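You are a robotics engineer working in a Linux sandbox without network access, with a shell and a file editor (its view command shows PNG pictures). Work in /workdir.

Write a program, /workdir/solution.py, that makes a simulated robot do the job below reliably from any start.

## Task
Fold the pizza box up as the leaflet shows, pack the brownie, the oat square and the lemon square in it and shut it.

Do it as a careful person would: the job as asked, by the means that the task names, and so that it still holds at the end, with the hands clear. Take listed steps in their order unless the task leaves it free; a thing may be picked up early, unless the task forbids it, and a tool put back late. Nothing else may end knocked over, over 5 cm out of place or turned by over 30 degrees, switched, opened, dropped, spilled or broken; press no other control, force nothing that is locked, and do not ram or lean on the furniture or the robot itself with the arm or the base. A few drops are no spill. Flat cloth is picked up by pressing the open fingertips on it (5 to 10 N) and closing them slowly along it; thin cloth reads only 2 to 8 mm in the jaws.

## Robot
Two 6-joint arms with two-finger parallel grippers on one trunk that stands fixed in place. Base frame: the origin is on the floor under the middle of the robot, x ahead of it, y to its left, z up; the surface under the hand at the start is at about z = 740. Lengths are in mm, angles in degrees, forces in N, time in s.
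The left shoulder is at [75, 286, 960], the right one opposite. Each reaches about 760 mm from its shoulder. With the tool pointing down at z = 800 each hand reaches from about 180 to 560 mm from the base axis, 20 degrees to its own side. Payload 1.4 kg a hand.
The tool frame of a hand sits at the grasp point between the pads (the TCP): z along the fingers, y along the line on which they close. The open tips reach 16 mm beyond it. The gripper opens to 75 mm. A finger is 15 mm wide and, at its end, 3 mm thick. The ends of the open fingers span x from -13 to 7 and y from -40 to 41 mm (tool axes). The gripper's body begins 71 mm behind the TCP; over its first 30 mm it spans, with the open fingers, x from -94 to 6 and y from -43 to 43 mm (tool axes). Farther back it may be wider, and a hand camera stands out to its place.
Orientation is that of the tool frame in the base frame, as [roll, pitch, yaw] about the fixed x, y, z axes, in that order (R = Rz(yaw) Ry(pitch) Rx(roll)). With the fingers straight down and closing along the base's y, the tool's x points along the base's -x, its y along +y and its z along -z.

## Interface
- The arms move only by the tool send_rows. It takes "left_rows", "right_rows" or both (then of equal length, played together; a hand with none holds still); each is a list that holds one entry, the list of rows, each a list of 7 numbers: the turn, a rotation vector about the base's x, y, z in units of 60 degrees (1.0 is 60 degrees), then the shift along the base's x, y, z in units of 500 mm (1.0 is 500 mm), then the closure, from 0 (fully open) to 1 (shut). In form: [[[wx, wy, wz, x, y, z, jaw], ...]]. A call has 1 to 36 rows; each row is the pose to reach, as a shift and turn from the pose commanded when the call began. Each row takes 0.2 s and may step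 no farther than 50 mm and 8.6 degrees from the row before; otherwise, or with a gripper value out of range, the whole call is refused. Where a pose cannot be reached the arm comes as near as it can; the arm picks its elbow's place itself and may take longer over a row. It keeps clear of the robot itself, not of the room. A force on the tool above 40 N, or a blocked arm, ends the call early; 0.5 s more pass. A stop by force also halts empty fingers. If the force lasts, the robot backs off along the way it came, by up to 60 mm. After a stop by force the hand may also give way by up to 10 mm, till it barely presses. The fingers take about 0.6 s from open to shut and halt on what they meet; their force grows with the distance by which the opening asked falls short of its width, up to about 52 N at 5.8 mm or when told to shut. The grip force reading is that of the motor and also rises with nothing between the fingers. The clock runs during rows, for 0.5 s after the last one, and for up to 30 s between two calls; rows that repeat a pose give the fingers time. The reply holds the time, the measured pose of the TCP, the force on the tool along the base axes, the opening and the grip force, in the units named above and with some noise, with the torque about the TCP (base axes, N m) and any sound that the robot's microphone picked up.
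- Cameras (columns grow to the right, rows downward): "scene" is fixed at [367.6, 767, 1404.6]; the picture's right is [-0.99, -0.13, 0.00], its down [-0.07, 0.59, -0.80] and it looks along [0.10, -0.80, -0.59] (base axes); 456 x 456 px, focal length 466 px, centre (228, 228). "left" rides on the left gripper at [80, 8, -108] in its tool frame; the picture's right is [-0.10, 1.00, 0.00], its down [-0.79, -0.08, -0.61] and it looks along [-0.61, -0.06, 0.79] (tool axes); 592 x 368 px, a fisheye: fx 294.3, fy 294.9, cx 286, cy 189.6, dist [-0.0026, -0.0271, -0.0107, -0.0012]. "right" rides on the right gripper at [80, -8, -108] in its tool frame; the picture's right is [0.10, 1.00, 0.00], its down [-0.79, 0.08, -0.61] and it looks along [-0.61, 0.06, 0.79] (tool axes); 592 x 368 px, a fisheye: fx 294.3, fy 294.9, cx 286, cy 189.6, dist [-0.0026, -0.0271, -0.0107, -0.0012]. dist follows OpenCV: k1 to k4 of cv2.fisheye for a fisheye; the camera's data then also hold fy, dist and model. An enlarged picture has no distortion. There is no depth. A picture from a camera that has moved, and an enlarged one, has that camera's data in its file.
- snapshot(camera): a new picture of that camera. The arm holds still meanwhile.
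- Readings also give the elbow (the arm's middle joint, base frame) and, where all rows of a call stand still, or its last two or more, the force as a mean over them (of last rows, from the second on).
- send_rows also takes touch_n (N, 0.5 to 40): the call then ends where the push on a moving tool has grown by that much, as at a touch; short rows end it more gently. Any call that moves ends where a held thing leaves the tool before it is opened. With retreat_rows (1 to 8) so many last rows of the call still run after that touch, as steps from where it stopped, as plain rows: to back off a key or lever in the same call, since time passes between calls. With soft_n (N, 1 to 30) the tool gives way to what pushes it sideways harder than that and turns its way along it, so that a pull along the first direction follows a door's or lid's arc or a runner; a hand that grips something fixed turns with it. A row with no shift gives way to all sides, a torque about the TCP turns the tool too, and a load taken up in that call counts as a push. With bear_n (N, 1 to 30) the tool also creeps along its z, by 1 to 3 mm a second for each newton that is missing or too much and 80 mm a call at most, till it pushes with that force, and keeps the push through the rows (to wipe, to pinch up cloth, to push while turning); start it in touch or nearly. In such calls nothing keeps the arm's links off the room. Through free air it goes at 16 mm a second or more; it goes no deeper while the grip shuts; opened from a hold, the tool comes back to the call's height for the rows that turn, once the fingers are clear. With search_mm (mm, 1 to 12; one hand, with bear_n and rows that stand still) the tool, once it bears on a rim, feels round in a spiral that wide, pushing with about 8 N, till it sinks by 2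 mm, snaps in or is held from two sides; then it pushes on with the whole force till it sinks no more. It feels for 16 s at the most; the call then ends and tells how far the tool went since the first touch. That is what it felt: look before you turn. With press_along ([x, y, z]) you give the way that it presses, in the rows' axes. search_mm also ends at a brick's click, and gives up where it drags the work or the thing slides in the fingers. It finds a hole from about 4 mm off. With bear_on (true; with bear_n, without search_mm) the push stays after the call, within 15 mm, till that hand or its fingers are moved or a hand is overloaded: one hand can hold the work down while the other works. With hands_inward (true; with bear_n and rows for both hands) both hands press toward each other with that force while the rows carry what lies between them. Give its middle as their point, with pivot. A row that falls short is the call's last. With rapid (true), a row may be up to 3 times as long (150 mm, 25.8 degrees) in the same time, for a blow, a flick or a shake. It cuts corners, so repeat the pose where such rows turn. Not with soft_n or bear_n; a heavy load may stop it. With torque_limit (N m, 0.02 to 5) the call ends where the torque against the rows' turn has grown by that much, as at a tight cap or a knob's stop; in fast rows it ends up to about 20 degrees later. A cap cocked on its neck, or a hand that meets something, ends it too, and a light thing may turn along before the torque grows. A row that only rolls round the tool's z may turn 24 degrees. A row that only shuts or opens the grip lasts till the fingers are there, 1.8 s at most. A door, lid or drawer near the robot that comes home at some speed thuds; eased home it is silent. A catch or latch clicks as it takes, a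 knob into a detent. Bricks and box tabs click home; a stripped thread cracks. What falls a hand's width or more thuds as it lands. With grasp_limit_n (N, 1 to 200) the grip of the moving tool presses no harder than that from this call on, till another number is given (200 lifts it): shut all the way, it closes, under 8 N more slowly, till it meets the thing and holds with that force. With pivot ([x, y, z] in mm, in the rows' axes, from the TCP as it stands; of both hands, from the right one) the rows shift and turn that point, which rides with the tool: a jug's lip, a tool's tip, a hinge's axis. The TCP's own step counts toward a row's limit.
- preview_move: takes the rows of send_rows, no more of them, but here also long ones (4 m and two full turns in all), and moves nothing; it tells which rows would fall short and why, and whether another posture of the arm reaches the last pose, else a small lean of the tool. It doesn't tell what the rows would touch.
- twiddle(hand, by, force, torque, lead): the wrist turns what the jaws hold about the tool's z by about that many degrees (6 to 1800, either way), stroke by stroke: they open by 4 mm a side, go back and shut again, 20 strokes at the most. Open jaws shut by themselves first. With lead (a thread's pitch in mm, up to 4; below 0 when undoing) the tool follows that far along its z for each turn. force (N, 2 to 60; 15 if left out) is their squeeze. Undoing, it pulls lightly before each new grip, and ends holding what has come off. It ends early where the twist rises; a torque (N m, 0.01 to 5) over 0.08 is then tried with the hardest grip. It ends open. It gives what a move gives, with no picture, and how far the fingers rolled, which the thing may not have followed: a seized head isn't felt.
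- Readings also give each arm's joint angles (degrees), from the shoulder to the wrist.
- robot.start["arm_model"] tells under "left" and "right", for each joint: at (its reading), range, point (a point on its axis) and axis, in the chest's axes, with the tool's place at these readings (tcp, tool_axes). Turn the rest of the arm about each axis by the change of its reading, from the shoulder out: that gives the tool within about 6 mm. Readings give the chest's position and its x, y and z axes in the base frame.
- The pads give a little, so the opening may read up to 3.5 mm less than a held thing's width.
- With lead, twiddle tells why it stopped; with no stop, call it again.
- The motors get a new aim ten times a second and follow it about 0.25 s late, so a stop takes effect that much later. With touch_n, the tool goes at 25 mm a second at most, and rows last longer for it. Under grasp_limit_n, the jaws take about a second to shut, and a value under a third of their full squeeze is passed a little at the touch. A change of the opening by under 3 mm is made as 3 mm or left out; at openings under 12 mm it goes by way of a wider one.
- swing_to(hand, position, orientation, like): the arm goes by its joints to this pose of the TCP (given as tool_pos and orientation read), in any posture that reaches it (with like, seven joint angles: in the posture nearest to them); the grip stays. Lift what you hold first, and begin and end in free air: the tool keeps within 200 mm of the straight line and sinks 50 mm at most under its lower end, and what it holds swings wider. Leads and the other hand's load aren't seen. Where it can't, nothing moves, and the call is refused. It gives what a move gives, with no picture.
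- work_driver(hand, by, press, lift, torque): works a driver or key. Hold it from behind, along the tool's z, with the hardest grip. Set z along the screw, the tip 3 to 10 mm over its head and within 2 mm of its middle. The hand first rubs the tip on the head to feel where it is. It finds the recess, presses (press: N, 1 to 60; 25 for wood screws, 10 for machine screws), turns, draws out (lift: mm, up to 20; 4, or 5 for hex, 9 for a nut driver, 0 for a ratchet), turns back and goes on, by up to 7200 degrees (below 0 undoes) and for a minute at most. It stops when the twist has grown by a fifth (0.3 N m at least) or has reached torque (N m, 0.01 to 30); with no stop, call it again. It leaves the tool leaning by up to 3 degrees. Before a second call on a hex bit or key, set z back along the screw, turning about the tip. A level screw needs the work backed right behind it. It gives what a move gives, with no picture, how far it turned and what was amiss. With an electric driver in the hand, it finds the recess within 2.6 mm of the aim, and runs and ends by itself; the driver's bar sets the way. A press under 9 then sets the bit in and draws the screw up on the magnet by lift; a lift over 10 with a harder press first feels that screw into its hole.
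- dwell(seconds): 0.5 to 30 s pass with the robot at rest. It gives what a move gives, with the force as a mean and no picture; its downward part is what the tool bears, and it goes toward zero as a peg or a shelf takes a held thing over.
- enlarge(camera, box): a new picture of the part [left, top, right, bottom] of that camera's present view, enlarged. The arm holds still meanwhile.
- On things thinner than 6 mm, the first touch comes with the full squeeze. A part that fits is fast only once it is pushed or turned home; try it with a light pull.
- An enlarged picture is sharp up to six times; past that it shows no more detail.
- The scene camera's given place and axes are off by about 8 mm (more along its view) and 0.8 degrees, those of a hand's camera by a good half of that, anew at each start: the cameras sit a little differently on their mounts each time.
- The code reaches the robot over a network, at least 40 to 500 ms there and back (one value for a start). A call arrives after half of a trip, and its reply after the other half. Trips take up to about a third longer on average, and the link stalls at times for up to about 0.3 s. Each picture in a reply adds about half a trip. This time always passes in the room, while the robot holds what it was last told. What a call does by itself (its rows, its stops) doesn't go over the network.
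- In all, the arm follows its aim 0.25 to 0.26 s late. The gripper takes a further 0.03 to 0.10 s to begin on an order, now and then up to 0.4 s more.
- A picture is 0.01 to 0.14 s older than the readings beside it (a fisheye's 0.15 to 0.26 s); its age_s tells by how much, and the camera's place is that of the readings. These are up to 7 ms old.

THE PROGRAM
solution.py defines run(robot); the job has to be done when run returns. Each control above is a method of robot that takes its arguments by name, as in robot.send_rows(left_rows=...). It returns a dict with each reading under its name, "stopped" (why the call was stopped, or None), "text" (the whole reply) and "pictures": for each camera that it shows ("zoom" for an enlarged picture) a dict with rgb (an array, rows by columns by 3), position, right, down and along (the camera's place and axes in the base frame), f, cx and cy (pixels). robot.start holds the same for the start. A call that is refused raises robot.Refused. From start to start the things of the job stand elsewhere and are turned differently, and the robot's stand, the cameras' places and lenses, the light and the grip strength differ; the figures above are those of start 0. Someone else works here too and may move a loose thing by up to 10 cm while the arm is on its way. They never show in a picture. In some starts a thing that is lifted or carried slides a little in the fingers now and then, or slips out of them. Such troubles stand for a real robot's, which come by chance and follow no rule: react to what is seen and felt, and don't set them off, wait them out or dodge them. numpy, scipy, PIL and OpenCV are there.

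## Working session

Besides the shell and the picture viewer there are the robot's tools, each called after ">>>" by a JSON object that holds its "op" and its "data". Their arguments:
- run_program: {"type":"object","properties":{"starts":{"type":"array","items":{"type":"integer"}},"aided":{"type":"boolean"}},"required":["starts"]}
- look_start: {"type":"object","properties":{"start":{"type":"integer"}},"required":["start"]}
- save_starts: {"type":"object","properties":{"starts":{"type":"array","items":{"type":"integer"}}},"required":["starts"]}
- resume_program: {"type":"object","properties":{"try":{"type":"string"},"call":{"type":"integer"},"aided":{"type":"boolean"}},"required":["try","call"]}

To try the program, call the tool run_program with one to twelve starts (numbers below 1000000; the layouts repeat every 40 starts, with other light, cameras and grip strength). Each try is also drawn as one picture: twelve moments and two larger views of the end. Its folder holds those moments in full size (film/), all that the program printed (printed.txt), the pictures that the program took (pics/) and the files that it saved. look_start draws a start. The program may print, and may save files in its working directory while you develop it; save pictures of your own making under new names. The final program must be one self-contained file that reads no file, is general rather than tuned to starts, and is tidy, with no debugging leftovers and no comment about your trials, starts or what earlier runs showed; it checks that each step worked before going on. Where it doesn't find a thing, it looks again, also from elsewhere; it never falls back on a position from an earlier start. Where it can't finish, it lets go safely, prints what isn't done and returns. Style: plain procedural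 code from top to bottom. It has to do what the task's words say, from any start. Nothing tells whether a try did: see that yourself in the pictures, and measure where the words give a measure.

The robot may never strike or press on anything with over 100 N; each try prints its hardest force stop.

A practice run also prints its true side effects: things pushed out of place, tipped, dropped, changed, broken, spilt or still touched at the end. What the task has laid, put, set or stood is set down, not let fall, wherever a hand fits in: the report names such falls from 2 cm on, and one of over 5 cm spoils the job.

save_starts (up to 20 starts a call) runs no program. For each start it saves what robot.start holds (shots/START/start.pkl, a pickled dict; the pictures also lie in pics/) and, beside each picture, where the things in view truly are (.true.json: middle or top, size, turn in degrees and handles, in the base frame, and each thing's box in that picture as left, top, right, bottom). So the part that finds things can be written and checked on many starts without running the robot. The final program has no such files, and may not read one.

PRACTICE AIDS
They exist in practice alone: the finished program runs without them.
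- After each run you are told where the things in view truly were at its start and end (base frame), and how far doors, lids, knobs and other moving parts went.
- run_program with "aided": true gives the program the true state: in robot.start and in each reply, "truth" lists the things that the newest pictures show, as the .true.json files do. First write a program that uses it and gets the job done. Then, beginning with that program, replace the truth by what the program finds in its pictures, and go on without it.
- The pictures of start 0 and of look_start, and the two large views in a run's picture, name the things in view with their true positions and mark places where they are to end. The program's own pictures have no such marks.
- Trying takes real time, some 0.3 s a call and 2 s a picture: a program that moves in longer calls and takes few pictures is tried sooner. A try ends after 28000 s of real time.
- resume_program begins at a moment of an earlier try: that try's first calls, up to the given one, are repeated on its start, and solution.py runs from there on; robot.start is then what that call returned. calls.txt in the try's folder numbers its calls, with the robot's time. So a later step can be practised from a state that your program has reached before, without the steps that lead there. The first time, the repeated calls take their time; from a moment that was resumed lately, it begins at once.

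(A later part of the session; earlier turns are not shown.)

```bash
cd /workdir; cat src/e_fold.py; cat tmp/main.py
```

```text
# ---------------------------------------------------------------- folding

LEANS = np.array([turn(UP, a) @ turn(Y_AXIS, lean) @ turn(UP, spin - a) @ DOWN for lean in (0, 15, 28, 40, 50)
                  for a in (range(0, 360, 30) if lean else [0]) for spin in range(0, 360, 30)])


def flap_grip(crease, inward, length, side, pitch=0):
    """How a hand stands astride a flap: `side` tells which finger is the inner one."""
    inward = np.array([*inward, 0.0])
    R = np.array([np.cross(inward * side, -UP), inward * side, -UP]).T @ turn(Y_AXIS, pitch)
    return dict(crease=np.array([*crease, 1.5]), inward=inward, length=length, side=side, R=R, heel=-4 * np.sign(pitch))


def astride(g, a, z, tilt, span, w, press=0, along=0, finger=1, n=0):
    """The inner fingertip (finger -1: the outer) a inside the crease and z over it; a tilt lifts the outer one."""
    return pose(g['crease'] + a * g['inward'] + z * UP, turn(np.cross(UP, g['inward']), tilt) @ g['R'], w,
                (g['heel'], finger * g['side'] * (span / 2 + 1), 14), along * g['inward'] - press * UP, n)


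def ratchet(hand, g, tilts=(30, 45, 48), goal=26):
    L, a, level = g['length'], 13, -4.5
    wide = L + 16
    travel(hand, on_box([astride(g, a, 60, level, wide, wide)])[0])
    work(hand, [astride(g, a, 12, level, wide, wide), astride(g, a, 1.5, level, wide, wide, n=2),
                astride(g, a, 1.5, level, wide, wide, 17, 2)])
    rep('press', hand)
    done, span = 0, L
    for attempt in range(7):
        work(hand, [astride(g, a, 1.5, level, span + a - 3, 0, 17, 2)], wait=6, grasp_limit_n=9)
        rep('squeeze', hand)
        span, a, tilt = opening(hand), 4, tilts[done]
        work(hand, [astride(g, a, 1.5, tilt, span, 0, 17)], swing=5)
        rep('tilt', hand)
        done += sum(true_angles()[n] for n in g['names']) > tilt - 8
        if done == len(tilts):
            break
        work(hand, [astride(g, a, 1.5, tilt, wide - 4, wide - 4, 17, n=2), astride(g, a, 1.5, level, wide - 4, None, 17)])
        span = min(span, L)
    work(hand, [astride(g, a, 1.5, tilt, wide, wide, 17, n=3), astride(g, a, 1.5, tilt - 10, wide, None, 5),
                astride(g, 15, 10, 10, wide, None), astride(g, 25, 20, 2, 75, 75, n=3)])
    rep('back', hand)


def stroke_way(g, start, end, top=42, press=17):
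    L = g['length']
    a = min(68 - L * cosd(start), L + 11)

    def point(angle, r):
        return np.array([-r * cosd(angle) - 1.5 * sind(angle), r * sind(angle) - 1.5 * cosd(angle)])

    def polar(v):
        return norm(v), np.degrees(np.arctan2(v[1], -v[0]))

    last = min(end, 90 + top)
    (d0, e0), (d1, e1) = polar(point(start, L) - [a, 1.5]), polar(point(last, L) - [a, 1.5])
    first_depth, last_depth = d0 * sind(e0 - 2), max(8, d1 * sind(e1 - top))
    way = [astride(g, a, 55, 2, 75, 75), astride(g, a, 10, 2, 75, 75), astride(g, a, 1.5, 2, 75, 75, n=2),
           astride(g, a, 1.5, 2, 75, 75, press)]
    for t in np.linspace(0, 1, int((last - start) / 6) + 1):
        d, e = polar(point(start + t * (last - start), L) - [a, 1.5])
        depth = first_depth + t * (last_depth - first_depth)
        w, tilt = np.sqrt(d * d - depth * depth) - 1, min(top, e - np.degrees(np.arcsin(depth / d)))
        way.append(astride(g, a, 1.5, tilt, w, w, press, 3))
    for i, angle in enumerate(np.linspace(last, end, int((end - last) / 4) + 1)[1:]):
        tip = point(angle, L - last_depth)
        d, e = polar(tip - [a, 3])
        w, tilt = d - 2, min(top, e)
        way.append(astride(g, *tip, tilt, w, w, min(24, press + (angle - last) / 1.5), 7 * (180 - angle) / 45, -1, 1 if i else 3))
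    back = [astride(g, a, 1.5, tilt, w, w, 12), astride(g, a, 1.5, 12, 70, 70, 12, n=7), astride(g, a, 1.5, 12, 70, 70),
            astride(g, a, 55, 5, 70, 70)]
    return way, back


def stroke(hand, g, start, end):
    way, back = stroke_way(g, start, end)
    work(hand, way, wait=1, grasp_limit_n=40)
    rep(f'fold {end}', hand)
    work(hand, back)
    rep('off', hand)


def drag(hand, at, to, yaw, R, press=11):
    start, c = on_box([pose([*at, 3], R, 60)])[0], np.array([*to, TABLE])
    end = pose(c + turn(UP, yaw) @ [*at, 3], turn(UP, yaw) @ R, 60)
    way = end['p'] - start['p']
    down, pull = -press * UP, 0.45 * press * way / max(norm(way), 8)
    travel(hand, dict(start, p=start['p'] + 70 * UP))
    move(hand, [dict(start, p=start['p'] + 10 * UP), start, dict(start, F=down)])
    move(hand, [dict(start, F=down + pull), dict(end, F=down + pull)], step=10, swing=2)
    move(hand, [dict(end, F=down, n=2), end, dict(end, p=end['p'] + 60 * UP)])
    setbox();rep('drag', hand)


def holds(hand, spots, angles, press):
    """Ways to press the blank down with shut fingers at one of the spots: score, point, turn and balls."""
    R, c = np.tile(LEANS, (len(spots), 1, 1)), np.repeat(from_box([(*s, 3) for s in spots]), len(LEANS), 0)
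    Q, margin = backward(hand, c - R @ TIP, R)
    R, c, Q, margin = (v[margin > 6] for v in (R, c, Q, margin))
    B, aimed = balls(hand, Q, 0), balls(hand, Q + overshoot(hand, Q, c, -press * UP), 0)
    score = np.min([(margin - 3) * 3, room(hand, B) * 2, off_body(hand, aimed) * 2], 0)
    for lift in (0, 25, 50):
        score[score > 10] = np.minimum(score[score > 10], 3 * off_card(B[score > 10] + lift * UP, angles))
    return [v[score > 10] for v in (score, c, R, B, aimed)]


def best_hold(options, other):
    score, c, R, B, aimed = options
    if not len(score):
        return -99, None, None
    gap = np.minimum(apart(B, other), apart(aimed, other)) - 15
    total = np.minimum(np.minimum(score, gap), 36) + 0.02 * (np.minimum(score, 60) + np.minimum(gap, 60))
    return total.max(), c[total.argmax()], R[total.argmax()]


def hold_down(hand, c, R, press):
    travel(hand, pose(c + 70 * UP, R, 0))
    move(hand, [pose(c + 10 * UP, R), pose(c, R), pose(c, R, F=-press * UP)], grasp_limit_n=20)


def lift_off(hand, height=80):
    p, R = forward(hand, S[hand]['aim'])
    move(hand, [pose(p + R @ TIP, R), pose(p + R @ TIP + height * UP, R)])


def ear_name(sx, sy):
    return SIDE[sx] + (' front ear' if sy < 0 else ' back ear')


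def ear_way(sx, sy, pitch, start, end=166, r=43, z=22):
    """Sweep an ear round with the inner finger and pinch it against its side wall; and the way back."""
    R, depth = turn(X_AXIS, pitch) @ turn(UP, 90) @ DOWN, 43 - z
    edge = 7 + depth * np.tan(np.radians(max(pitch, 0))) if sy > 0 else 6 + (depth - 2) * np.tan(np.radians(41 - pitch))
    wall = 76.5 + 30 * cosd(S['angles'][SIDE[sx] + ' side'])

    def at(e, up=0, n=0):
        inner = wall - r * sind(e) + 1.5 * cosd(e) + 5 * np.clip(3 * cosd(e), 0, 1)
        w = max(wall + 1.5 + np.interp(e, [125, 150], [7, 0]) - inner, 13)
        push = np.interp(e, [start, start + 20, 125, 150], [0, 2, 3, 0]) * np.array([-sx * cosd(e), -sy * sind(e), 0])
        return pose([sx * (inner + w / 2), sy * (78.25 + r * cosd(e) + 1.5 * sind(e) + edge), z + up], R, w, F=push, n=n)

    sweep = [at(start - 14, 45), at(start - 14)] + [at(e) for e in np.arange(end, start - 14, -8)[::-1]]
    return sweep, [dict(k, F=np.zeros(3)) for k in [at(e) for e in (150, 135, 120, 105, 90, 72)] + [at(72, 45)]]


def fold_ear(sx, sy):
    best, spots = (-np.inf,), [(x, y) for x in (-45, 0, 45) for y in (-112, -45, 0, 45, 112)]
    spots = [s for s in spots if np.hypot(s[0] - 60 * sx, s[1] - 78 * sy) > 90 and (s[1] > -100 or S['angles']['front wall'] < 5)]
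    for hand in HANDS:
        options = holds(OTHER[hand], spots, S['angles'], 15)
        for pitch in (0, 12, 24):
            ways = ear_way(sx, sy, pitch, S['angles'][ear_name(sx, sy)])
            Q, margin, B, _ = reach(hand, on_box(ways[0]))
            own = min(margin.min() * 4, room(hand, B).min() * 2, 36) - pitch / 10
            if own > max(best[0], 0):
                score, c, R = best_hold(options, B[::2])
                if min(score, own) > best[0]:
                    best = (min(score, own), hand, ways, c, R, pitch)
    total, hand, ways, c, R, kind = best
    say('ear',sx,sy,hand,round(total),kind,'hold',to_box(c),R[:,2])
    hold_down(OTHER[hand], c, R, 15)
    travel(hand, on_box(ways[0])[0])
    work(hand, ways[0][1:-5], grasp_limit_n=200)
    rep('swept', hand)
    work(hand, ways[0][-5:], wait=1)
    rep('pinched', hand)
    work(hand, ways[1])
    rep('off', hand)
    park(hand)
    lift_off(OTHER[hand])
    park(OTHER[hand])


def tip_way(sx, lean, cam, angle):
    """Clamp a side wall, tip the tray onto its front strip, so that the table bends that, and set it down."""
    R = turn(X_AXIS, -lean) @ turn(UP, 90 * cam) @ DOWN
    grip, hinge = np.array([79.5 * sx, -15, 14]), np.array([0, -81.6, 0])

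    def at(a, press):
        return pose(hinge + turn(X_AXIS, a) @ (grip - hinge), turn(X_AXIS, a) @ R, 0, F=-press * UP)

    up = [at(a, 4) for a in np.linspace(0, angle, 7)[1:]]
    return ([pose(grip + 65 * UP, R, 45), pose(grip, R, 45), pose(grip, R, 0, n=5)] + up,
            up[-2::-1] + [at(0, 0), pose(grip, R, 35, n=3), pose(grip + 65 * UP, R, 35)])


def strip_point(front, top, r):
    """(y, z) on the outer face of the inner wall, r from its crease, with the front wall and the top folded so far."""
    def along(a):
        return np.array([-cosd(a), sind(a)])

    return [-81.6, 1.5] + 47 * along(front) + 6.7 * along(front + top / 2) + r * along(front + top) + 1.5 * along(front + top - 90)


def roll_way(cam, pitch, x, front, top):
    """Lift the front strip by its edge, push it up and over the ears, and pinch the double wall."""
    R = turn(Y_AXIS, pitch) @ turn(UP, 90 - 90 * cam) @ DOWN

    def at(y, z, w, finger, F=(0, 0), n=0):
        return pose([x, y, z], R, w, (-4 * np.sign(pitch) * cam, finger * cam * w / 2, 14), (0, *F), n)

    def against(a, b):
        return strip_point(a, b, 46) - [0, 14] if a + b < 90 else strip_point(a, b, 32)

    y, z = against(front, top)
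    rise = [at(y - 12, z + 55, 70, -1), at(y - 12, max(z, 4), 70, -1), at(y, max(z, 4), 70, -1, (2.5, 0))]
    for a in np.linspace(front, 86, 9)[1:]:
        rise.append(at(*against(a, top + 0.35 * (a - front)), np.interp(a, [25, 60], [70, 45]), -1,
                       (np.interp(a, [20, 90], [3, 3.5]), np.interp(a, [20, 70], [1.5, 0]))))
    rise += [at(*against(65, 18), 45, -1), at(*against(42, 6), 45, -1), at(*against(42, 6) + [0, 55], 45, -1)]
    over = [at(*against(42, 6) + [-14, 55], 4, 1, n=4), at(*against(42, 6) + [-14, 0], 4, 1)]
    over += [at(*against(a, b) - [5, 0], w, 1, (f, 0)) for a, b, w, f in ((55, 15, 8, 1), (68, 20, 24, 2), (80, 26, 40, 3), (90, 34, 56, 4))]
    over += [at(*strip_point(90, b, 32) - [4 * cosd(b), 0], 62, 1, np.array([cosd(b) + 0.1, -sind(b)]) * (2.5 + b / 18))
             for b in (48, 60, 72, 84, 96)]
    down = [at(*strip_point(90, b, 32), w, 1, (-g, -f), 2) for b, w, g, f in
            ((110, 62, 2, 8), (124, 56, 3, 8), (136, 42, 2, 8), (148, 30, 0, 7), (160, 21, 0, 5), (172, 14, 0, 4), (180, 8, 0, 3))]
    return rise, over, down


RESUME=('056_start34',315)
def along(a): return np.array([0,cosd(a),sind(a)])
def peg(bw,lid,r=112,F=0,gap=0,x=25):
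    T=bw+lid;n=along(T+90);slope=np.clip((T-80)*.6,0,50);yaw=np.interp(T,[50,95],[15,0])
    R=turn(UP,-yaw)@turn(Y_AXIS,90-slope)@turn(UP,90)@DOWN
    edge=(72-x)*R[:,2]@n/R[0,2]+7*abs(R[:,0]@n)+(72-x)*.3*abs(R[:,1]@n)
    p=np.array([x,81.6,1.5])+47.3*along(bw)+r*along(T)-(max(4,edge)+1.5+gap)*n
    return pose(p,R,0,F=F*n)
def at_T(T,**k): return peg(min(.8*T,90),T-min(.8*T,90),**k)
def front_clamp(tip,pitch=27,w=0,up=0,press=0,n=0,back=0):
    R=turn(X_AXIS,tip)@turn(Y_AXIS,-pitch)@turn(UP,180)@DOWN
    hinge=np.array([0,-83,0])
    return pose(hinge+turn(X_AXIS,tip)@([-14,-78.2-back,32]-hinge)+up*UP,R,w,F=-press*UP,n=n)
def pack(name,spot):
    t=TRUTH[name];c=np.array([*t['centre'][:2],755.5]);best=(-99,)
    for pitch in(15,25,35):
        put=on_box([pose([*spot,z],turn(Y_AXIS,pitch)@turn(UP,180)@DOWN,w,n=n) for z,w,n in((62,0,0),(14,0,0),(5.5,0,2),(5.5,55,3),(70,55,0))])
        for yaw in t['yaw']+np.arange(4)*90:
            R=turn(UP,yaw)@turn(Y_AXIS,-pitch)@DOWN
            get=[pose(c+z*UP,R,w) for z,w in((50,75),(8,75),(0,75))]
            Q,m,B,_=reach('right',get+put);B[:3,:10,2]+=30
            sc=min(m.min()*3,room('right',B).min()*2,40)-abs(pitch-22)/5-np.degrees(abs(Q[0,5]-Q[3,5]))/30
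            if sc>best[0]: best=(sc,get,put,pitch,yaw,m)
    sc,get,put,pitch,yaw,m=best;say(name,sc,pitch,yaw,m)
    travel('right',get[0]);move('right',get[1:]);move('right',[dict(get[2],w=0,n=2)],grasp_limit_n=4,wait=3);rep('grip','right')
    say('force',S['reply']['right_gripper_force'])
    move('right',[dict(get[2],w=0,p=c+47*UP),put[0]]);rep('over','right')
    move('right',put[1:3]);rep('down','right');move('right',put[3:]);say(to_box(np.array(TRUTH[name]['centre'])),TRUTH[name]['yaw'])
def stop(up=0,back=0,tilt=18,pitch=24):
    return pose([18,-87-back,20+up],turn(X_AXIS,tilt)@turn(Y_AXIS,-pitch)@turn(UP,180)@DOWN,0)
def main():
    things34();dry=not S['robot'].start;setbox()
    for i in range(5): S['robot'].dwell(seconds=30)
    rep('held','right')
    k=at_T(180);work('right',[k,dict(k,p=k['p']+10*UP)]);rep('up','right')
    for T in (165,150,130,110,90,70):
        work('right',[at_T(T)]);rep(T,'right')
    k=at_T(70);work('right',[dict(k,p=k['p']+[80,0,0])]);rep('off')
    for i in range(2): S['robot'].dwell(seconds=15);rep('wait')
    S['robot'].snapshot(camera='scene')
```

```bash
cd /workdir; cat tmp/lay.py; python3 tmp/lay.py; ls -ld --time-style=full-iso runs/006* runs/004* runs/005* runs/007* | cut -c30-; ls -l --time-style=full-iso runs/006_start*/printed.txt | cut -c30-; tail -n1 runs/006_start*/calls.txt; ls runs | wc -l; du -sh runs
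```

```text
import sys,json,glob; sys.path.insert(0,'/workdir/dev')
from flatfit import *
LAY={}
for s in range(40):
    T={}
    for f in glob.glob(f'/workdir/shots/{s}/pics/*.true.json'):
        d=json.load(open(f))
        for t in (d if isinstance(d,list) else d.get('things',d)): T[t['name']]=t
    LAY[s]=T
pickle.dump(LAY,open('/workdir/tmp/lay.pkl','wb'))
k=.24;Wd,Hd=250,190
M=np.full((Hd*5,Wd*8,3),255,'u1')
for s,T in LAY.items():
    im=np.full((Hd,Wd,3),245,'u1')
    f=lambda p:np.round(np.stack([(500-np.array(p)[...,1])*k,(790-np.array(p)[...,0])*k],-1)).astype('i4')
    b=T['pizza box'];R=rz(b['yaw'])[:2,:2]
    P=np.array(HALF+[(-x,y) for x,y in HALF[::-1]])@R.T+b['centre'][:2]
    cv2.fillPoly(im,[f(P)],(210,170,110))
    cv2.polylines(im,[f(np.array([(-76,-81),(76,-81),(76,81),(-76,81)])@R.T+b['centre'][:2])],True,(0,0,0))
    for n,t in T.items():
        if n.startswith('pizza') or 'centre' not in t or 'size' not in t: continue
        a,c=t['size'][0]/2,t['size'][1]/2
        cv2.polylines(im,[f(np.array([(-a,-c),(a,-c),(a,c),(-a,c)])@rz(t.get('yaw',0))[:2,:2].T+t['centre'][:2])],True,(200,0,0) if 'cartr' in n else (0,0,200))
    for y in(300,-300): cv2.circle(im,tuple(int(v) for v in f([60,y])),int(490*k),(0,160,0))
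    c=[t['centre'][0] for n,t in T.items() if n=='carbon cartridge']
    if c: cv2.line(im,tuple(int(v) for v in f([c[0]-164,600])),tuple(int(v) for v in f([c[0]-164,-600])),(120,120,120))
    cv2.putText(im,str(s),(3,14),0,.5,(0,0,0));cv2.rectangle(im,(0,0),(Wd-1,Hd-1),(0,0,0))
    M[s//8*Hd:s//8*Hd+Hd,s%8*Wd:s%8*Wd+Wd]=im
Image.fromarray(M).save('/workdir/tmp/a.png')
 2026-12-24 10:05:29.443268488 +0000 runs/004_start5
 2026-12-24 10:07:14.247263781 +0000 runs/005_start1
 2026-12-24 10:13:30.547246882 +0000 runs/006_start13
 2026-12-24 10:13:32.119246812 +0000 runs/006_start34
 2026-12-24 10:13:27.615247014 +0000 runs/006_start35
 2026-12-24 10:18:46.103232711 +0000 runs/007_start34
 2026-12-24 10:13:11.463398636 +0000 runs/006_start13/printed.txt
 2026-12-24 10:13:12.987247671 +0000 runs/006_start34/printed.txt
 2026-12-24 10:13:09.343247835 +0000 runs/006_start35/printed.txt
==> runs/006_start13/calls.txt <==
91 126.6 s send_rows

==> runs/006_start34/calls.txt <==
91 127.5 s send_rows

==> runs/006_start35/calls.txt <==
91 125.2 s send_rows
57
545M	runs
```

View /workdir/tmp/a.png

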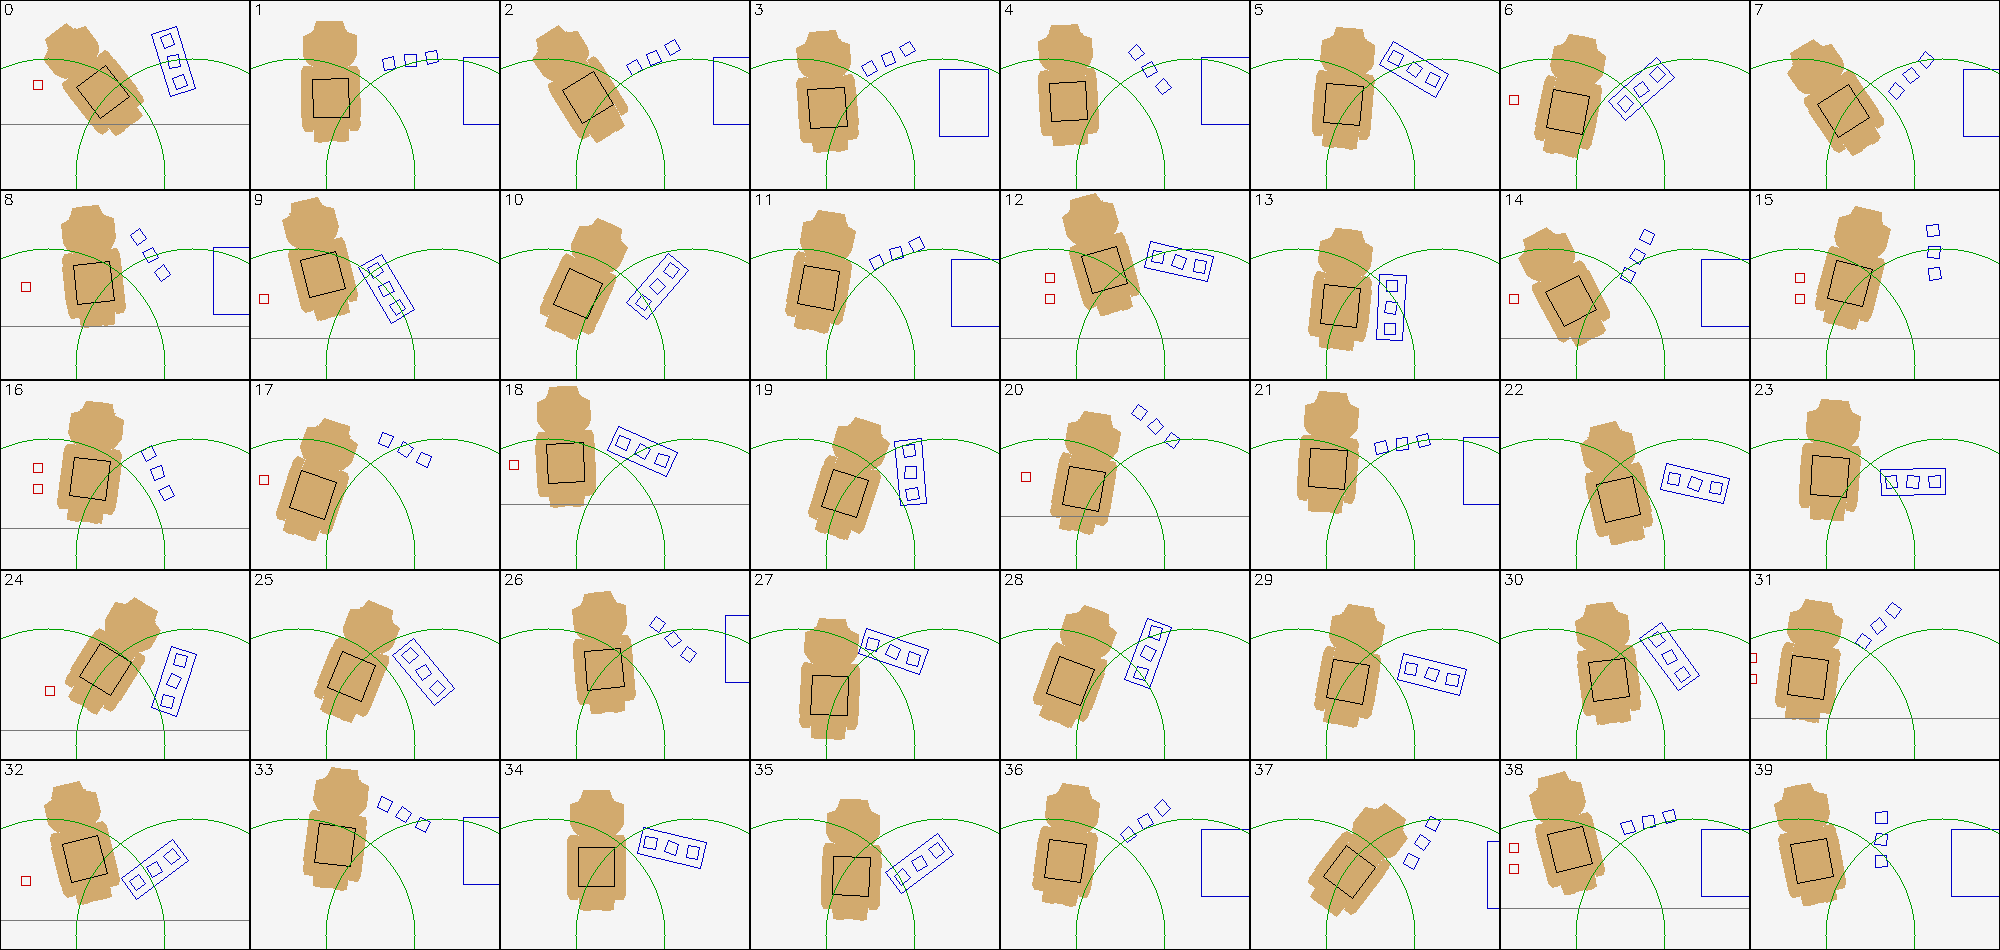

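```bash
cd /workdir; cat dev/m.py dev/vis0.py dev/flatfit.py; cat tmp/cal.py; for d in runs/0[2-5]*; do n=$(ls $d/pics 2>/dev/null | grep -E '(left|right)\.png' | grep -v '^000' | wc -l); [ $n -gt 0 ] && echo -n "$d:$n "; done
```

```text
#!/usr/bin/env python3
# usage: m.py out cols scale files...
import sys,numpy as np,os
from PIL import Image, ImageDraw
out,cols,scale=sys.argv[1],int(sys.argv[2]),float(sys.argv[3]); fs=sys.argv[4:]
ims=[Image.open(f).convert('RGB') for f in fs]
ims=[i.resize((int(i.width*scale),int(i.height*scale)),Image.LANCZOS) for i in ims]
w=max(i.width for i in ims);h=max(i.height for i in ims)
M=Image.new('RGB',(w*cols,h*((len(ims)+cols-1)//cols)))
for k,im in enumerate(ims):
    ImageDraw.Draw(im).text((3,3),os.path.basename(fs[k])[:-4],fill=(255,255,0))
    M.paste(im,(w*(k%cols),h*(k//cols)))
M.save(out)
import numpy as np, cv2, pickle
from scipy.spatial.transform import Rotation as Rot
from PIL import Image
def project(cam,P):
    d=(np.asarray(P,float)-cam['position'])@np.array([cam['right'],cam['down'],cam['along']]).T
    if cam.get('model')=='fisheye':
        r=np.hypot(d[...,0],d[...,1])+1e-9; t=np.arctan2(r,d[...,2]); k=cam['dist']
        s=t*(1+k[0]*t**2+k[1]*t**4+k[2]*t**6+k[3]*t**8)/r
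        return np.stack([cam['cx']+cam['f']*d[...,0]*s,cam['cy']+cam['fy']*d[...,1]*s],-1)
    return np.stack([cam['cx']+cam['f']*d[...,0]/d[...,2],cam['cy']+cam.get('fy',cam['f'])*d[...,1]/d[...,2]],-1)
def rect(cam,c,yaw,xs,ys,z=743,off=0.5):
    a=np.radians(yaw);X,Y=np.meshgrid(xs,ys)
    P=np.stack([c[0]+X*np.cos(a)-Y*np.sin(a),c[1]+X*np.sin(a)+Y*np.cos(a),0*X+z],-1)
    u=(project(cam,P)-off).astype('f4')
    return cv2.remap(cam['rgb'],u[...,0],u[...,1],cv2.INTER_CUBIC)
import sys; sys.path.insert(0,'/workdir/dev')
from k1 import *
from vis0 import project
from scipy.ndimage import map_coordinates
from scipy.optimize import least_squares
from PIL import Image
HALF=[(0,318.5),(54.8,318.5),(66.4,280.4),(71.9,280.4),(72,273),(109.7,258.1),(109.8,176.7),(102.6,162.3),(94.8,150),(86.9,141.1),(79,135.9),(72,134.2),(72,128.4),(75.5,128.4),(75.5,80),(78.7,80),(78.7,131.9),(110.5,131.9),(120,112.4),(120,78.25),(121.9,78.25),(121.9,-78.25),(119.9,-78.25),(119.8,-117.2),(109.6,-136.9),(78.6,-136.9),(78.6,-80),(76.3,-80),(76.3,-128.2),(72.4,-128.2),(69.6,-178.4),(58.5,-178.4),(56.8,-181.7),(25.4,-181.7),(24,-178.4),(0,-178.4)]
SLOT=[(23.1,-72.1),(23.1,-76.6),(59.5,-76.6),(59.5,-72.1),(23.1,-72.1)]
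def samples(step=5):
    P=[];N=[];I=[]
    k=0
    for poly in(HALF,SLOT):
        for a,b in zip(poly[:-1],poly[1:]):
            a=np.array(a);b=np.array(b);L=np.linalg.norm(b-a);k+=1
            if L<8: continue
            n=np.array([-(b-a)[1],(b-a)[0]])/L
            m=max(1,int((L-4)/step))
            for t in (np.arange(m)+.5)/m:
                p=a+(b-a)*(2+t*(L-4))/L
                for s in(1,-1): P.append([p[0]*s,p[1],0]);N.append([n[0]*s,n[1],0]);I.append(k)
    return np.array(P),np.array(N),np.array(I)
P0,N0,I0=samples()
def camof(c,p,R): return {**c,'position':p,'right':R[:,0],'down':R[:,1],'along':R[:,2]}
def camR(c): 
    U,_,V=np.linalg.svd(np.array([c['right'],c['down'],c['along']]).T);return U@V
def fit(c,Bp,BR,show=None):
    img=np.log(cv2.GaussianBlur(c['rgb'].astype('f4'),(0,0),.7)+12)
    chro=img[...,0]-img[...,1]; red=img[...,0]
    dark=cv2.dilate((cv2.erode(((chro<.07)&(chro>-.05)&(c['rgb'].max(2)<125)).astype('u1'),np.ones((5,5)))),np.ones((13,13)))
    P=P0@BR.T+Bp;N=N0@BR.T
    p=c['position'].copy();R=camR(c)
    for rng,sc in((26,6),(20,4),(12,2),(6,1),(3,.5),(2,.3),(2,.3)):
        cc=camof(c,p,R);u=project(cc,P)-.5;T=np.cross(N,[0,0,1]);t=project(cc,P+T*.1)-.5-u;n=np.stack([t[:,1],-t[:,0]],1);n/=np.linalg.norm(n,axis=1)[:,None]
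        n*=np.sign(((project(cc,P+N*.1)-.5-u)*n).sum(1))[:,None]
        s=np.arange(-rng-1,rng+1.01,.25);U=u[:,None]+n[:,None]*s[None,:,None]
        f=red if rng<5 else chro*2.5
        v=map_coordinates(f,[U[...,1],U[...,0]],order=1,mode='nearest')
        if rng<5: v=np.exp(v);v/=v[:,:8].mean(1,keepdims=True)
        g=v[:,:-8]-v[:,8:];k=g.argmax(1);gm=g.max(1);d=s[4:-4][k]
        kk=np.clip(k,1,g.shape[1]-2);a,b,e=[g[np.arange(len(k)),kk+j] for j in(-1,0,1)];d=d+np.clip(.25*.5*(a-e)/(a-2*b+e-1e-9),-.2,.2)
        m=u+n*d[:,None];mi=np.round(m).astype(int)
        ok=(gm>.15)&(k>0)&(k<g.shape[1]-1)&(m[:,0]>3)&(m[:,0]<588)&(m[:,1]>3)&(m[:,1]<364)&(np.hypot(u[:,0]-286,u[:,1]-190)<285)&((P-p)@R[:,2]>20)
        ok[ok]&=dark[mi[ok,1],mi[ok,0]]==0
        if rng>5: ok&=~np.isin(I0,[14,16,26,28,36,38])
        p0=c['position'];R0=camR(c)
        def res(x):
            return np.r_[((project(camof(c,p0+x[:3],rot(x[3:]/200)@R0),P[ok])-.5-m[ok])*n[ok]).sum(1),x*.05]
        x=least_squares(res,np.r_[p-p0,200*rvec(R@R0.T)],loss='cauchy',f_scale=sc);r=x.fun[:-6]
        p=p0+x.x[:3];R=rot(x.x[3:]/200)@R0
    if show:
        im=cv2.resize(c['rgb'],None,fx=2,fy=2)
        for a,o in zip(project(camof(c,p,R),P),ok): cv2.circle(im,(int(a[0]*2),int(a[1]*2)),1,(0,0,255) if o else (255,0,0),-1)
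        Image.fromarray(im).save(show)
    return p,R,ok,r,m,n
if __name__=='__main__':
    out=[]
    for run in sys.argv[1:]:
        L=pickle.load(open(f'/workdir/runs/{run}/log.pkl','rb'))
        for i,(t,r,S) in enumerate(L):
            if t!='snap': last=r; continue
            h=list(r['pictures'])[0];c=r['pictures'][h]
            b=[t for t in r['truth'] if t['name']=='pizza box'][0]
            Bp=np.array([*b['centre'][:2],743]);BR=rz(b['yaw'])
            p,R,ok,res,m,n=fit(c,Bp,BR)
            if i%8==1: print(run,h,i,p-c['position'],np.degrees(rvec(R@camR(c).T)),ok.sum(),round(np.median(abs(res)),2))
            out.append(dict(run=run,h=h,c=c,p=p,R=R,ok=ok,res=res,m=m,n=n,last=last,Bp=Bp,BR=BR,cmd=S[h]))
    pickle.dump(out,open('/workdir/tmp/flat.pkl','wb'))
    print(np.sort([round(np.median(abs(o['res'])),2) for o in out])[-12:]*100)
import sys; sys.path.insert(0,'/workdir/dev')
from flatfit import *
np.set_printoptions(precision=2,suppress=True,linewidth=170)
D=pickle.load(open('/workdir/tmp/flat.pkl','rb'))
def grav(h,q):
    t,T,ps,ax=fk(h,q,True)
    pts=[(1,1.24,(ps[1]+ps[2])/2),(2,.85,(ps[2]+ps[3])/2),(3,.46,(ps[3]+ps[4])/2),(4,.35,ps[5]),(5,.7,t+T@[-40,0,-85])]
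    return np.array([sum(ax[j]@np.cross((c-ps[j])/1000,[0,0,-9.81*m]) for l,m,c in pts if l>=j) for j in range(6)])
groups={}
for o in D:
    h=o['h'];l=o['last'];o['q']=np.radians(l[h+'_joint angles'])[JI]
    o['tp']=np.array(l[h+'_tool_pos']);o['tR']=Rot.from_euler('xyz',l[h+'_orientation'],degrees=True).as_matrix()
    p,R=fk(h,o['q']);o['fkerr']=np.r_[o['tp']-p,np.degrees(rvec(o['tR']@R.T))]
    o['cp']=o['tR'].T@(o['c']['position']-o['tp']);o['cR']=o['tR'].T@camR(o['c'])
    o['tau']=grav(h,o['q']);qc,_=ik(h,o['cmd']['p'],o['cmd']['R'],o['q']);o['lag']=np.degrees(qc-o['q'])
    o['q']=ik(h,o['tp'],o['tR'],o['q'])[0]
    groups.setdefault((o['run'],h),[]).append(o)
print('fk vs reading',np.mean([o['fkerr'] for o in D],0),np.std([o['fkerr'] for o in D],0))
print(D[0]['cp'],D[0]['cR'].T.ravel().round(4).tolist(),D[30]['cp'])
def resid(o,x):
    h=o['h'];dq=np.radians(x[:6]+x[6:12]*o['tau']+x[12:18]*np.tanh(o['lag']/.15)+x[30:36]*np.tanh(o['tau']/.05))
    p,R=fk(h,o['q']+dq);cp=p+R@(o['cp']+x[18:21]);cR=R@rot(np.radians(x[21:24]))@o['cR']
    W=rot(np.radians(x[27:30]));cp=W@(cp-o['Bp'])+o['Bp']+x[24:27];cR=W@cR
    dR=o['R']@cR.T
    tip=p+R@[0,0,16]
    return np.r_[dR@(tip-cp)+o['p']-tip,np.degrees(rvec(dR))]
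if __name__=='__main__':
  for name,pri in (('off',[3]*6+[1e-4]*12+[5]*3+[.6]*3+[.4]*3+[.01,.01,.3]+[1e-4]*6),('off+flex',[3]*6+[1]*6+[1e-4]*6+[5]*3+[.6]*3+[.4]*3+[.01,.01,.3]+[1e-4]*6),('all',[3]*6+[1]*12+[5]*3+[.6]*3+[.4]*3+[.01,.01,.3]+[1]*6)):
    print(name)
    for k,g in groups.items():
        f=lambda x:np.r_[np.concatenate([resid(o,x)/[.3,.3,.3,.1,.1,.1] for o in g]),x/pri]
        x=least_squares(f,np.zeros(36),loss='soft_l1').x
        print(k,'rms',np.sqrt(np.mean([resid(o,x)**2 for o in g],0)))
        if name=='all': print('   off',x[:6],'flex',x[6:12],'\n   lash',x[12:18],'glash',x[30:36],'cam',x[18:24])
runs/022_start34:1 runs/024_start34:1 runs/038_start34:2 runs/041_start34:1 runs/044_start34:1 runs/046_start34:1 runs/047_start34:1 runs/052_start34:1 runs/053_start34:1 runs/054_start34:1 runs/056_start34:1 
```

```bash
cd /workdir; fs=$(for d in 022 024 038 041 044 046 047 052 053 054 056; do ls runs/${d}_start34/pics/*.png | grep -E '(left|right)\.png' | grep -v '/000_'; done); python3 dev/m.py tmp/a.png 3 1 $fs
```

```text
(no output)
```

View /workdir/tmp/a.png

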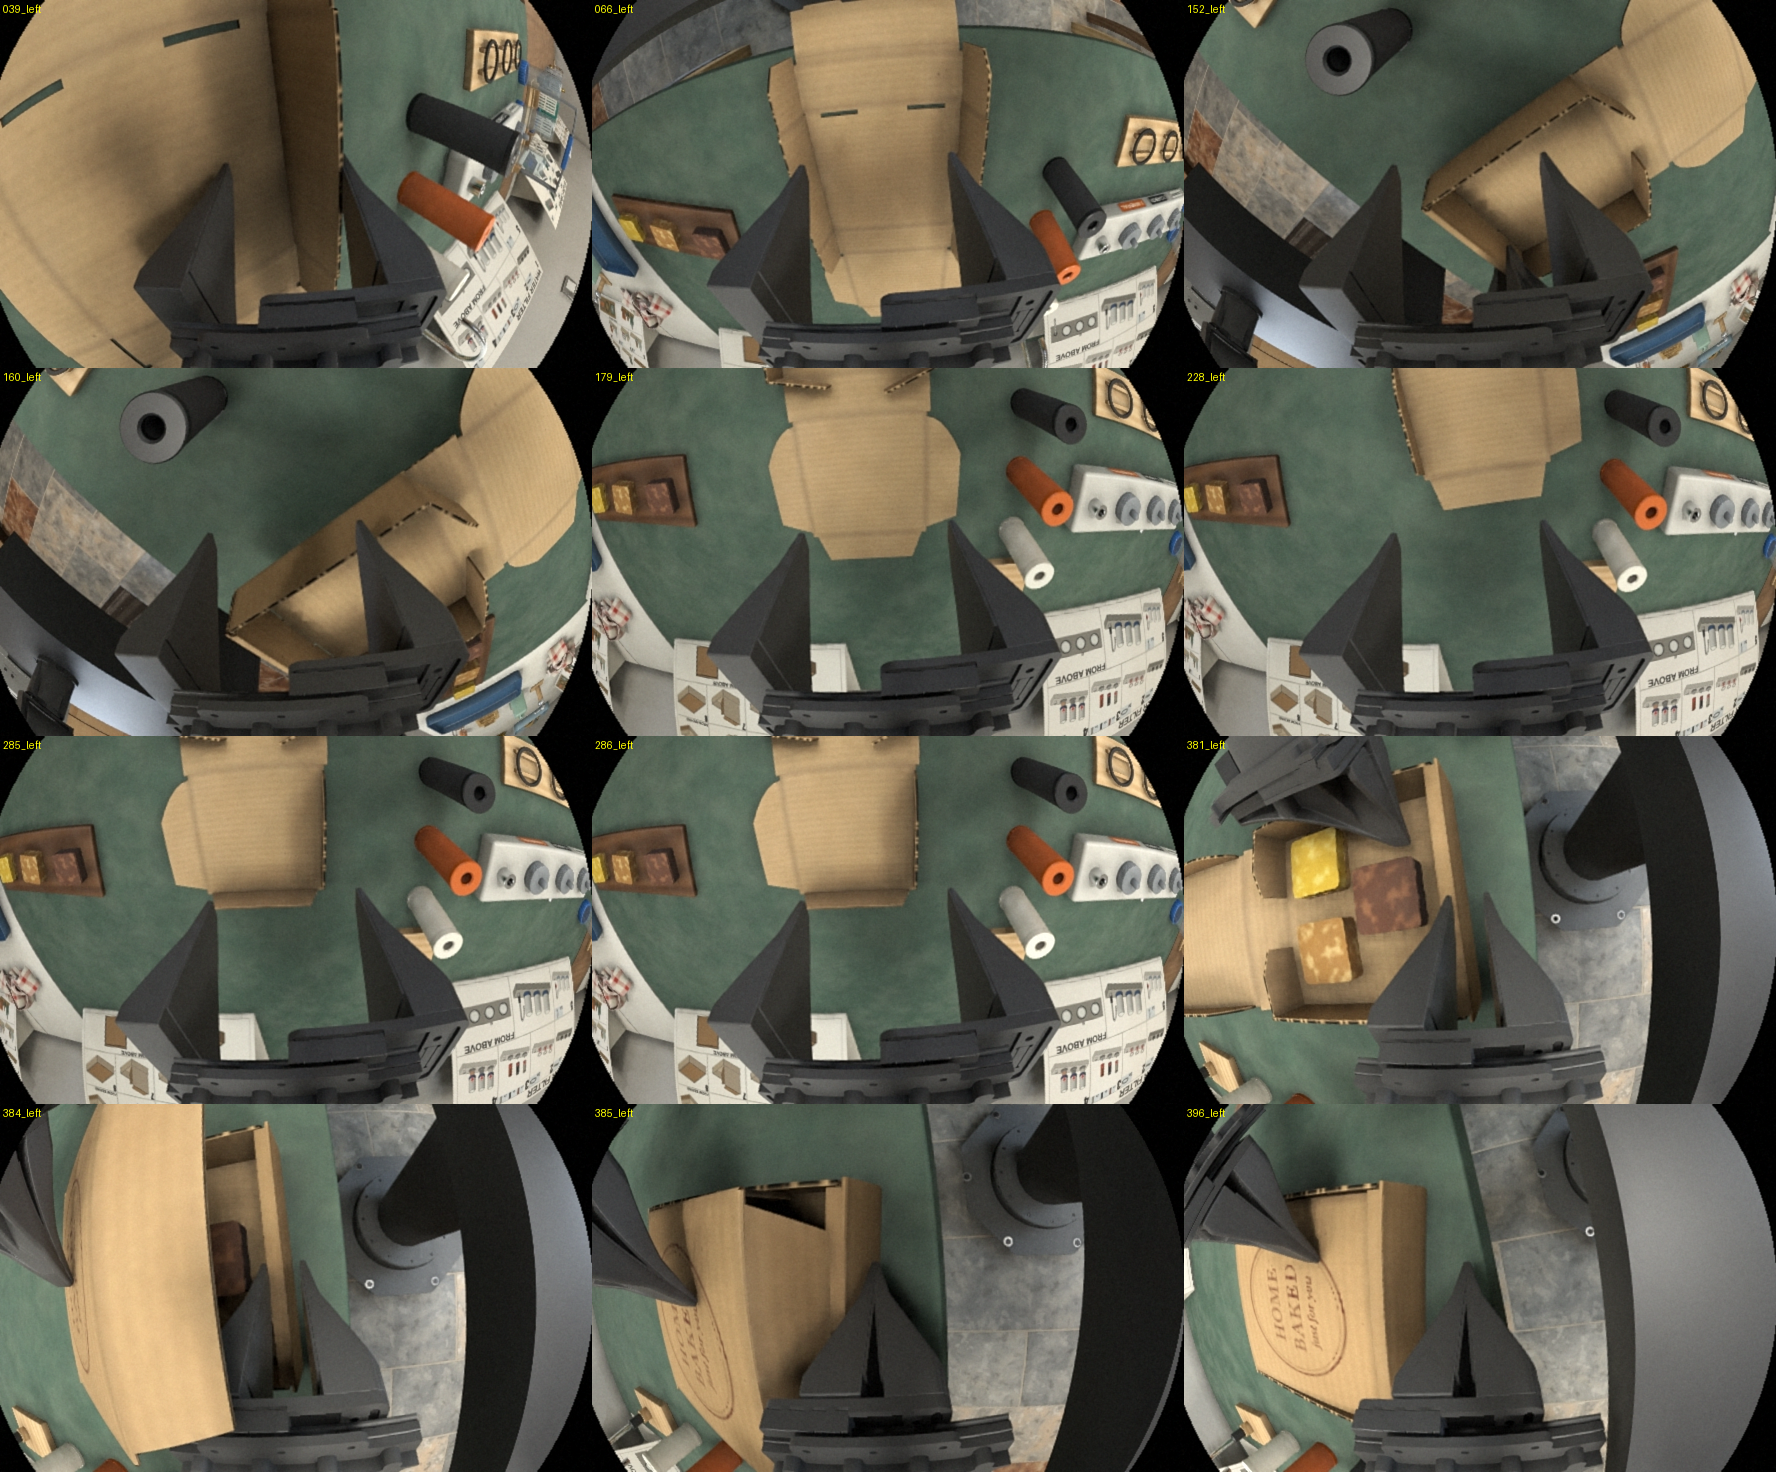

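```bash
cd /workdir; python3 dev/m.py tmp/a.png 8 0.4 $(for s in $(seq 0 2 38); do echo shots/$s/pics/*left.png shots/$s/pics/*right.png; done); python3 - <<'E'
import pickle,numpy as np
np.set_printoptions(precision=0,suppress=True)
for s in range(0,40,4):
    d=pickle.load(open(f'/workdir/shots/{s}/start.pkl','rb'))
    print(s,np.array(d['left_tool_pos']),np.array(d['left_orientation']),np.array(d['right_tool_pos']),np.array(d['right_orientation']),d['chest position'],round(d['pictures']['left']['f']),np.array(d['pictures']['scene']['position']))
E
```

```text
0 [264.  70. 988.] [-179.    0.  180.] [ 315. -236. 1014.] [ 180.    0. -180.] [-0.0, -0.1, 960.0] 294 [ 368.  767. 1405.]
4 [ 296.  158. 1000.] [180.   1. 180.] [ 278. -439.  997.] [-179.   -0.  180.] [0.0, -0.1, 960.1] 294 [  80. -451. 1647.]
8 [304. 136. 993.] [-180.   -0. -180.] [ 260. -465. 1014.] [-179.    0.  180.] [0.0, 0.1, 959.8] 294 [ 296.  507. 1505.]
12 [326.  78. 952.] [-180.    0.  180.] [ 308. -247.  952.] [ 180.    0. -180.] [0.0, 0.1, 960.0] 294 [  73.  682. 1731.]
16 [361. 163. 952.] [180.   0. 180.] [ 305. -134.  996.] [ 179.   -0. -180.] [0.0, 0.0, 960.0] 294 [ 199. -718. 1395.]
20 [358. 165. 951.] [-180.    0.  180.] [ 353. -176.  952.] [ 179.    0. -180.] [0.0, -0.1, 959.9] 294 [ -40. 1212. 1930.]
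24 [263.  68. 981.] [179.  -0. 180.] [ 287. -172. 1010.] [-180.    0. -180.] [0.1, 0.1, 959.9] 294 [ -90.  833. 2250.]
28 [347. 186. 952.] [-180.   -0.  180.] [ 313. -114.  991.] [ 180.    0. -180.] [-0.1, 0.1, 960.2] 294 [ 174.  681. 1503.]
32 [ 253.  102. 1018.] [-180.   -0.  180.] [ 302. -145.  973.] [-180.    0. -180.] [-0.0, -0.0, 959.8] 294 [ 169. 1039. 1541.]
36 [ 288.  168. 1023.] [-180.   -0.  180.] [ 281. -433.  990.] [-179.   -1.  180.] [0.1, 0.0, 959.9] 294 [  85. -685. 1938.]
```

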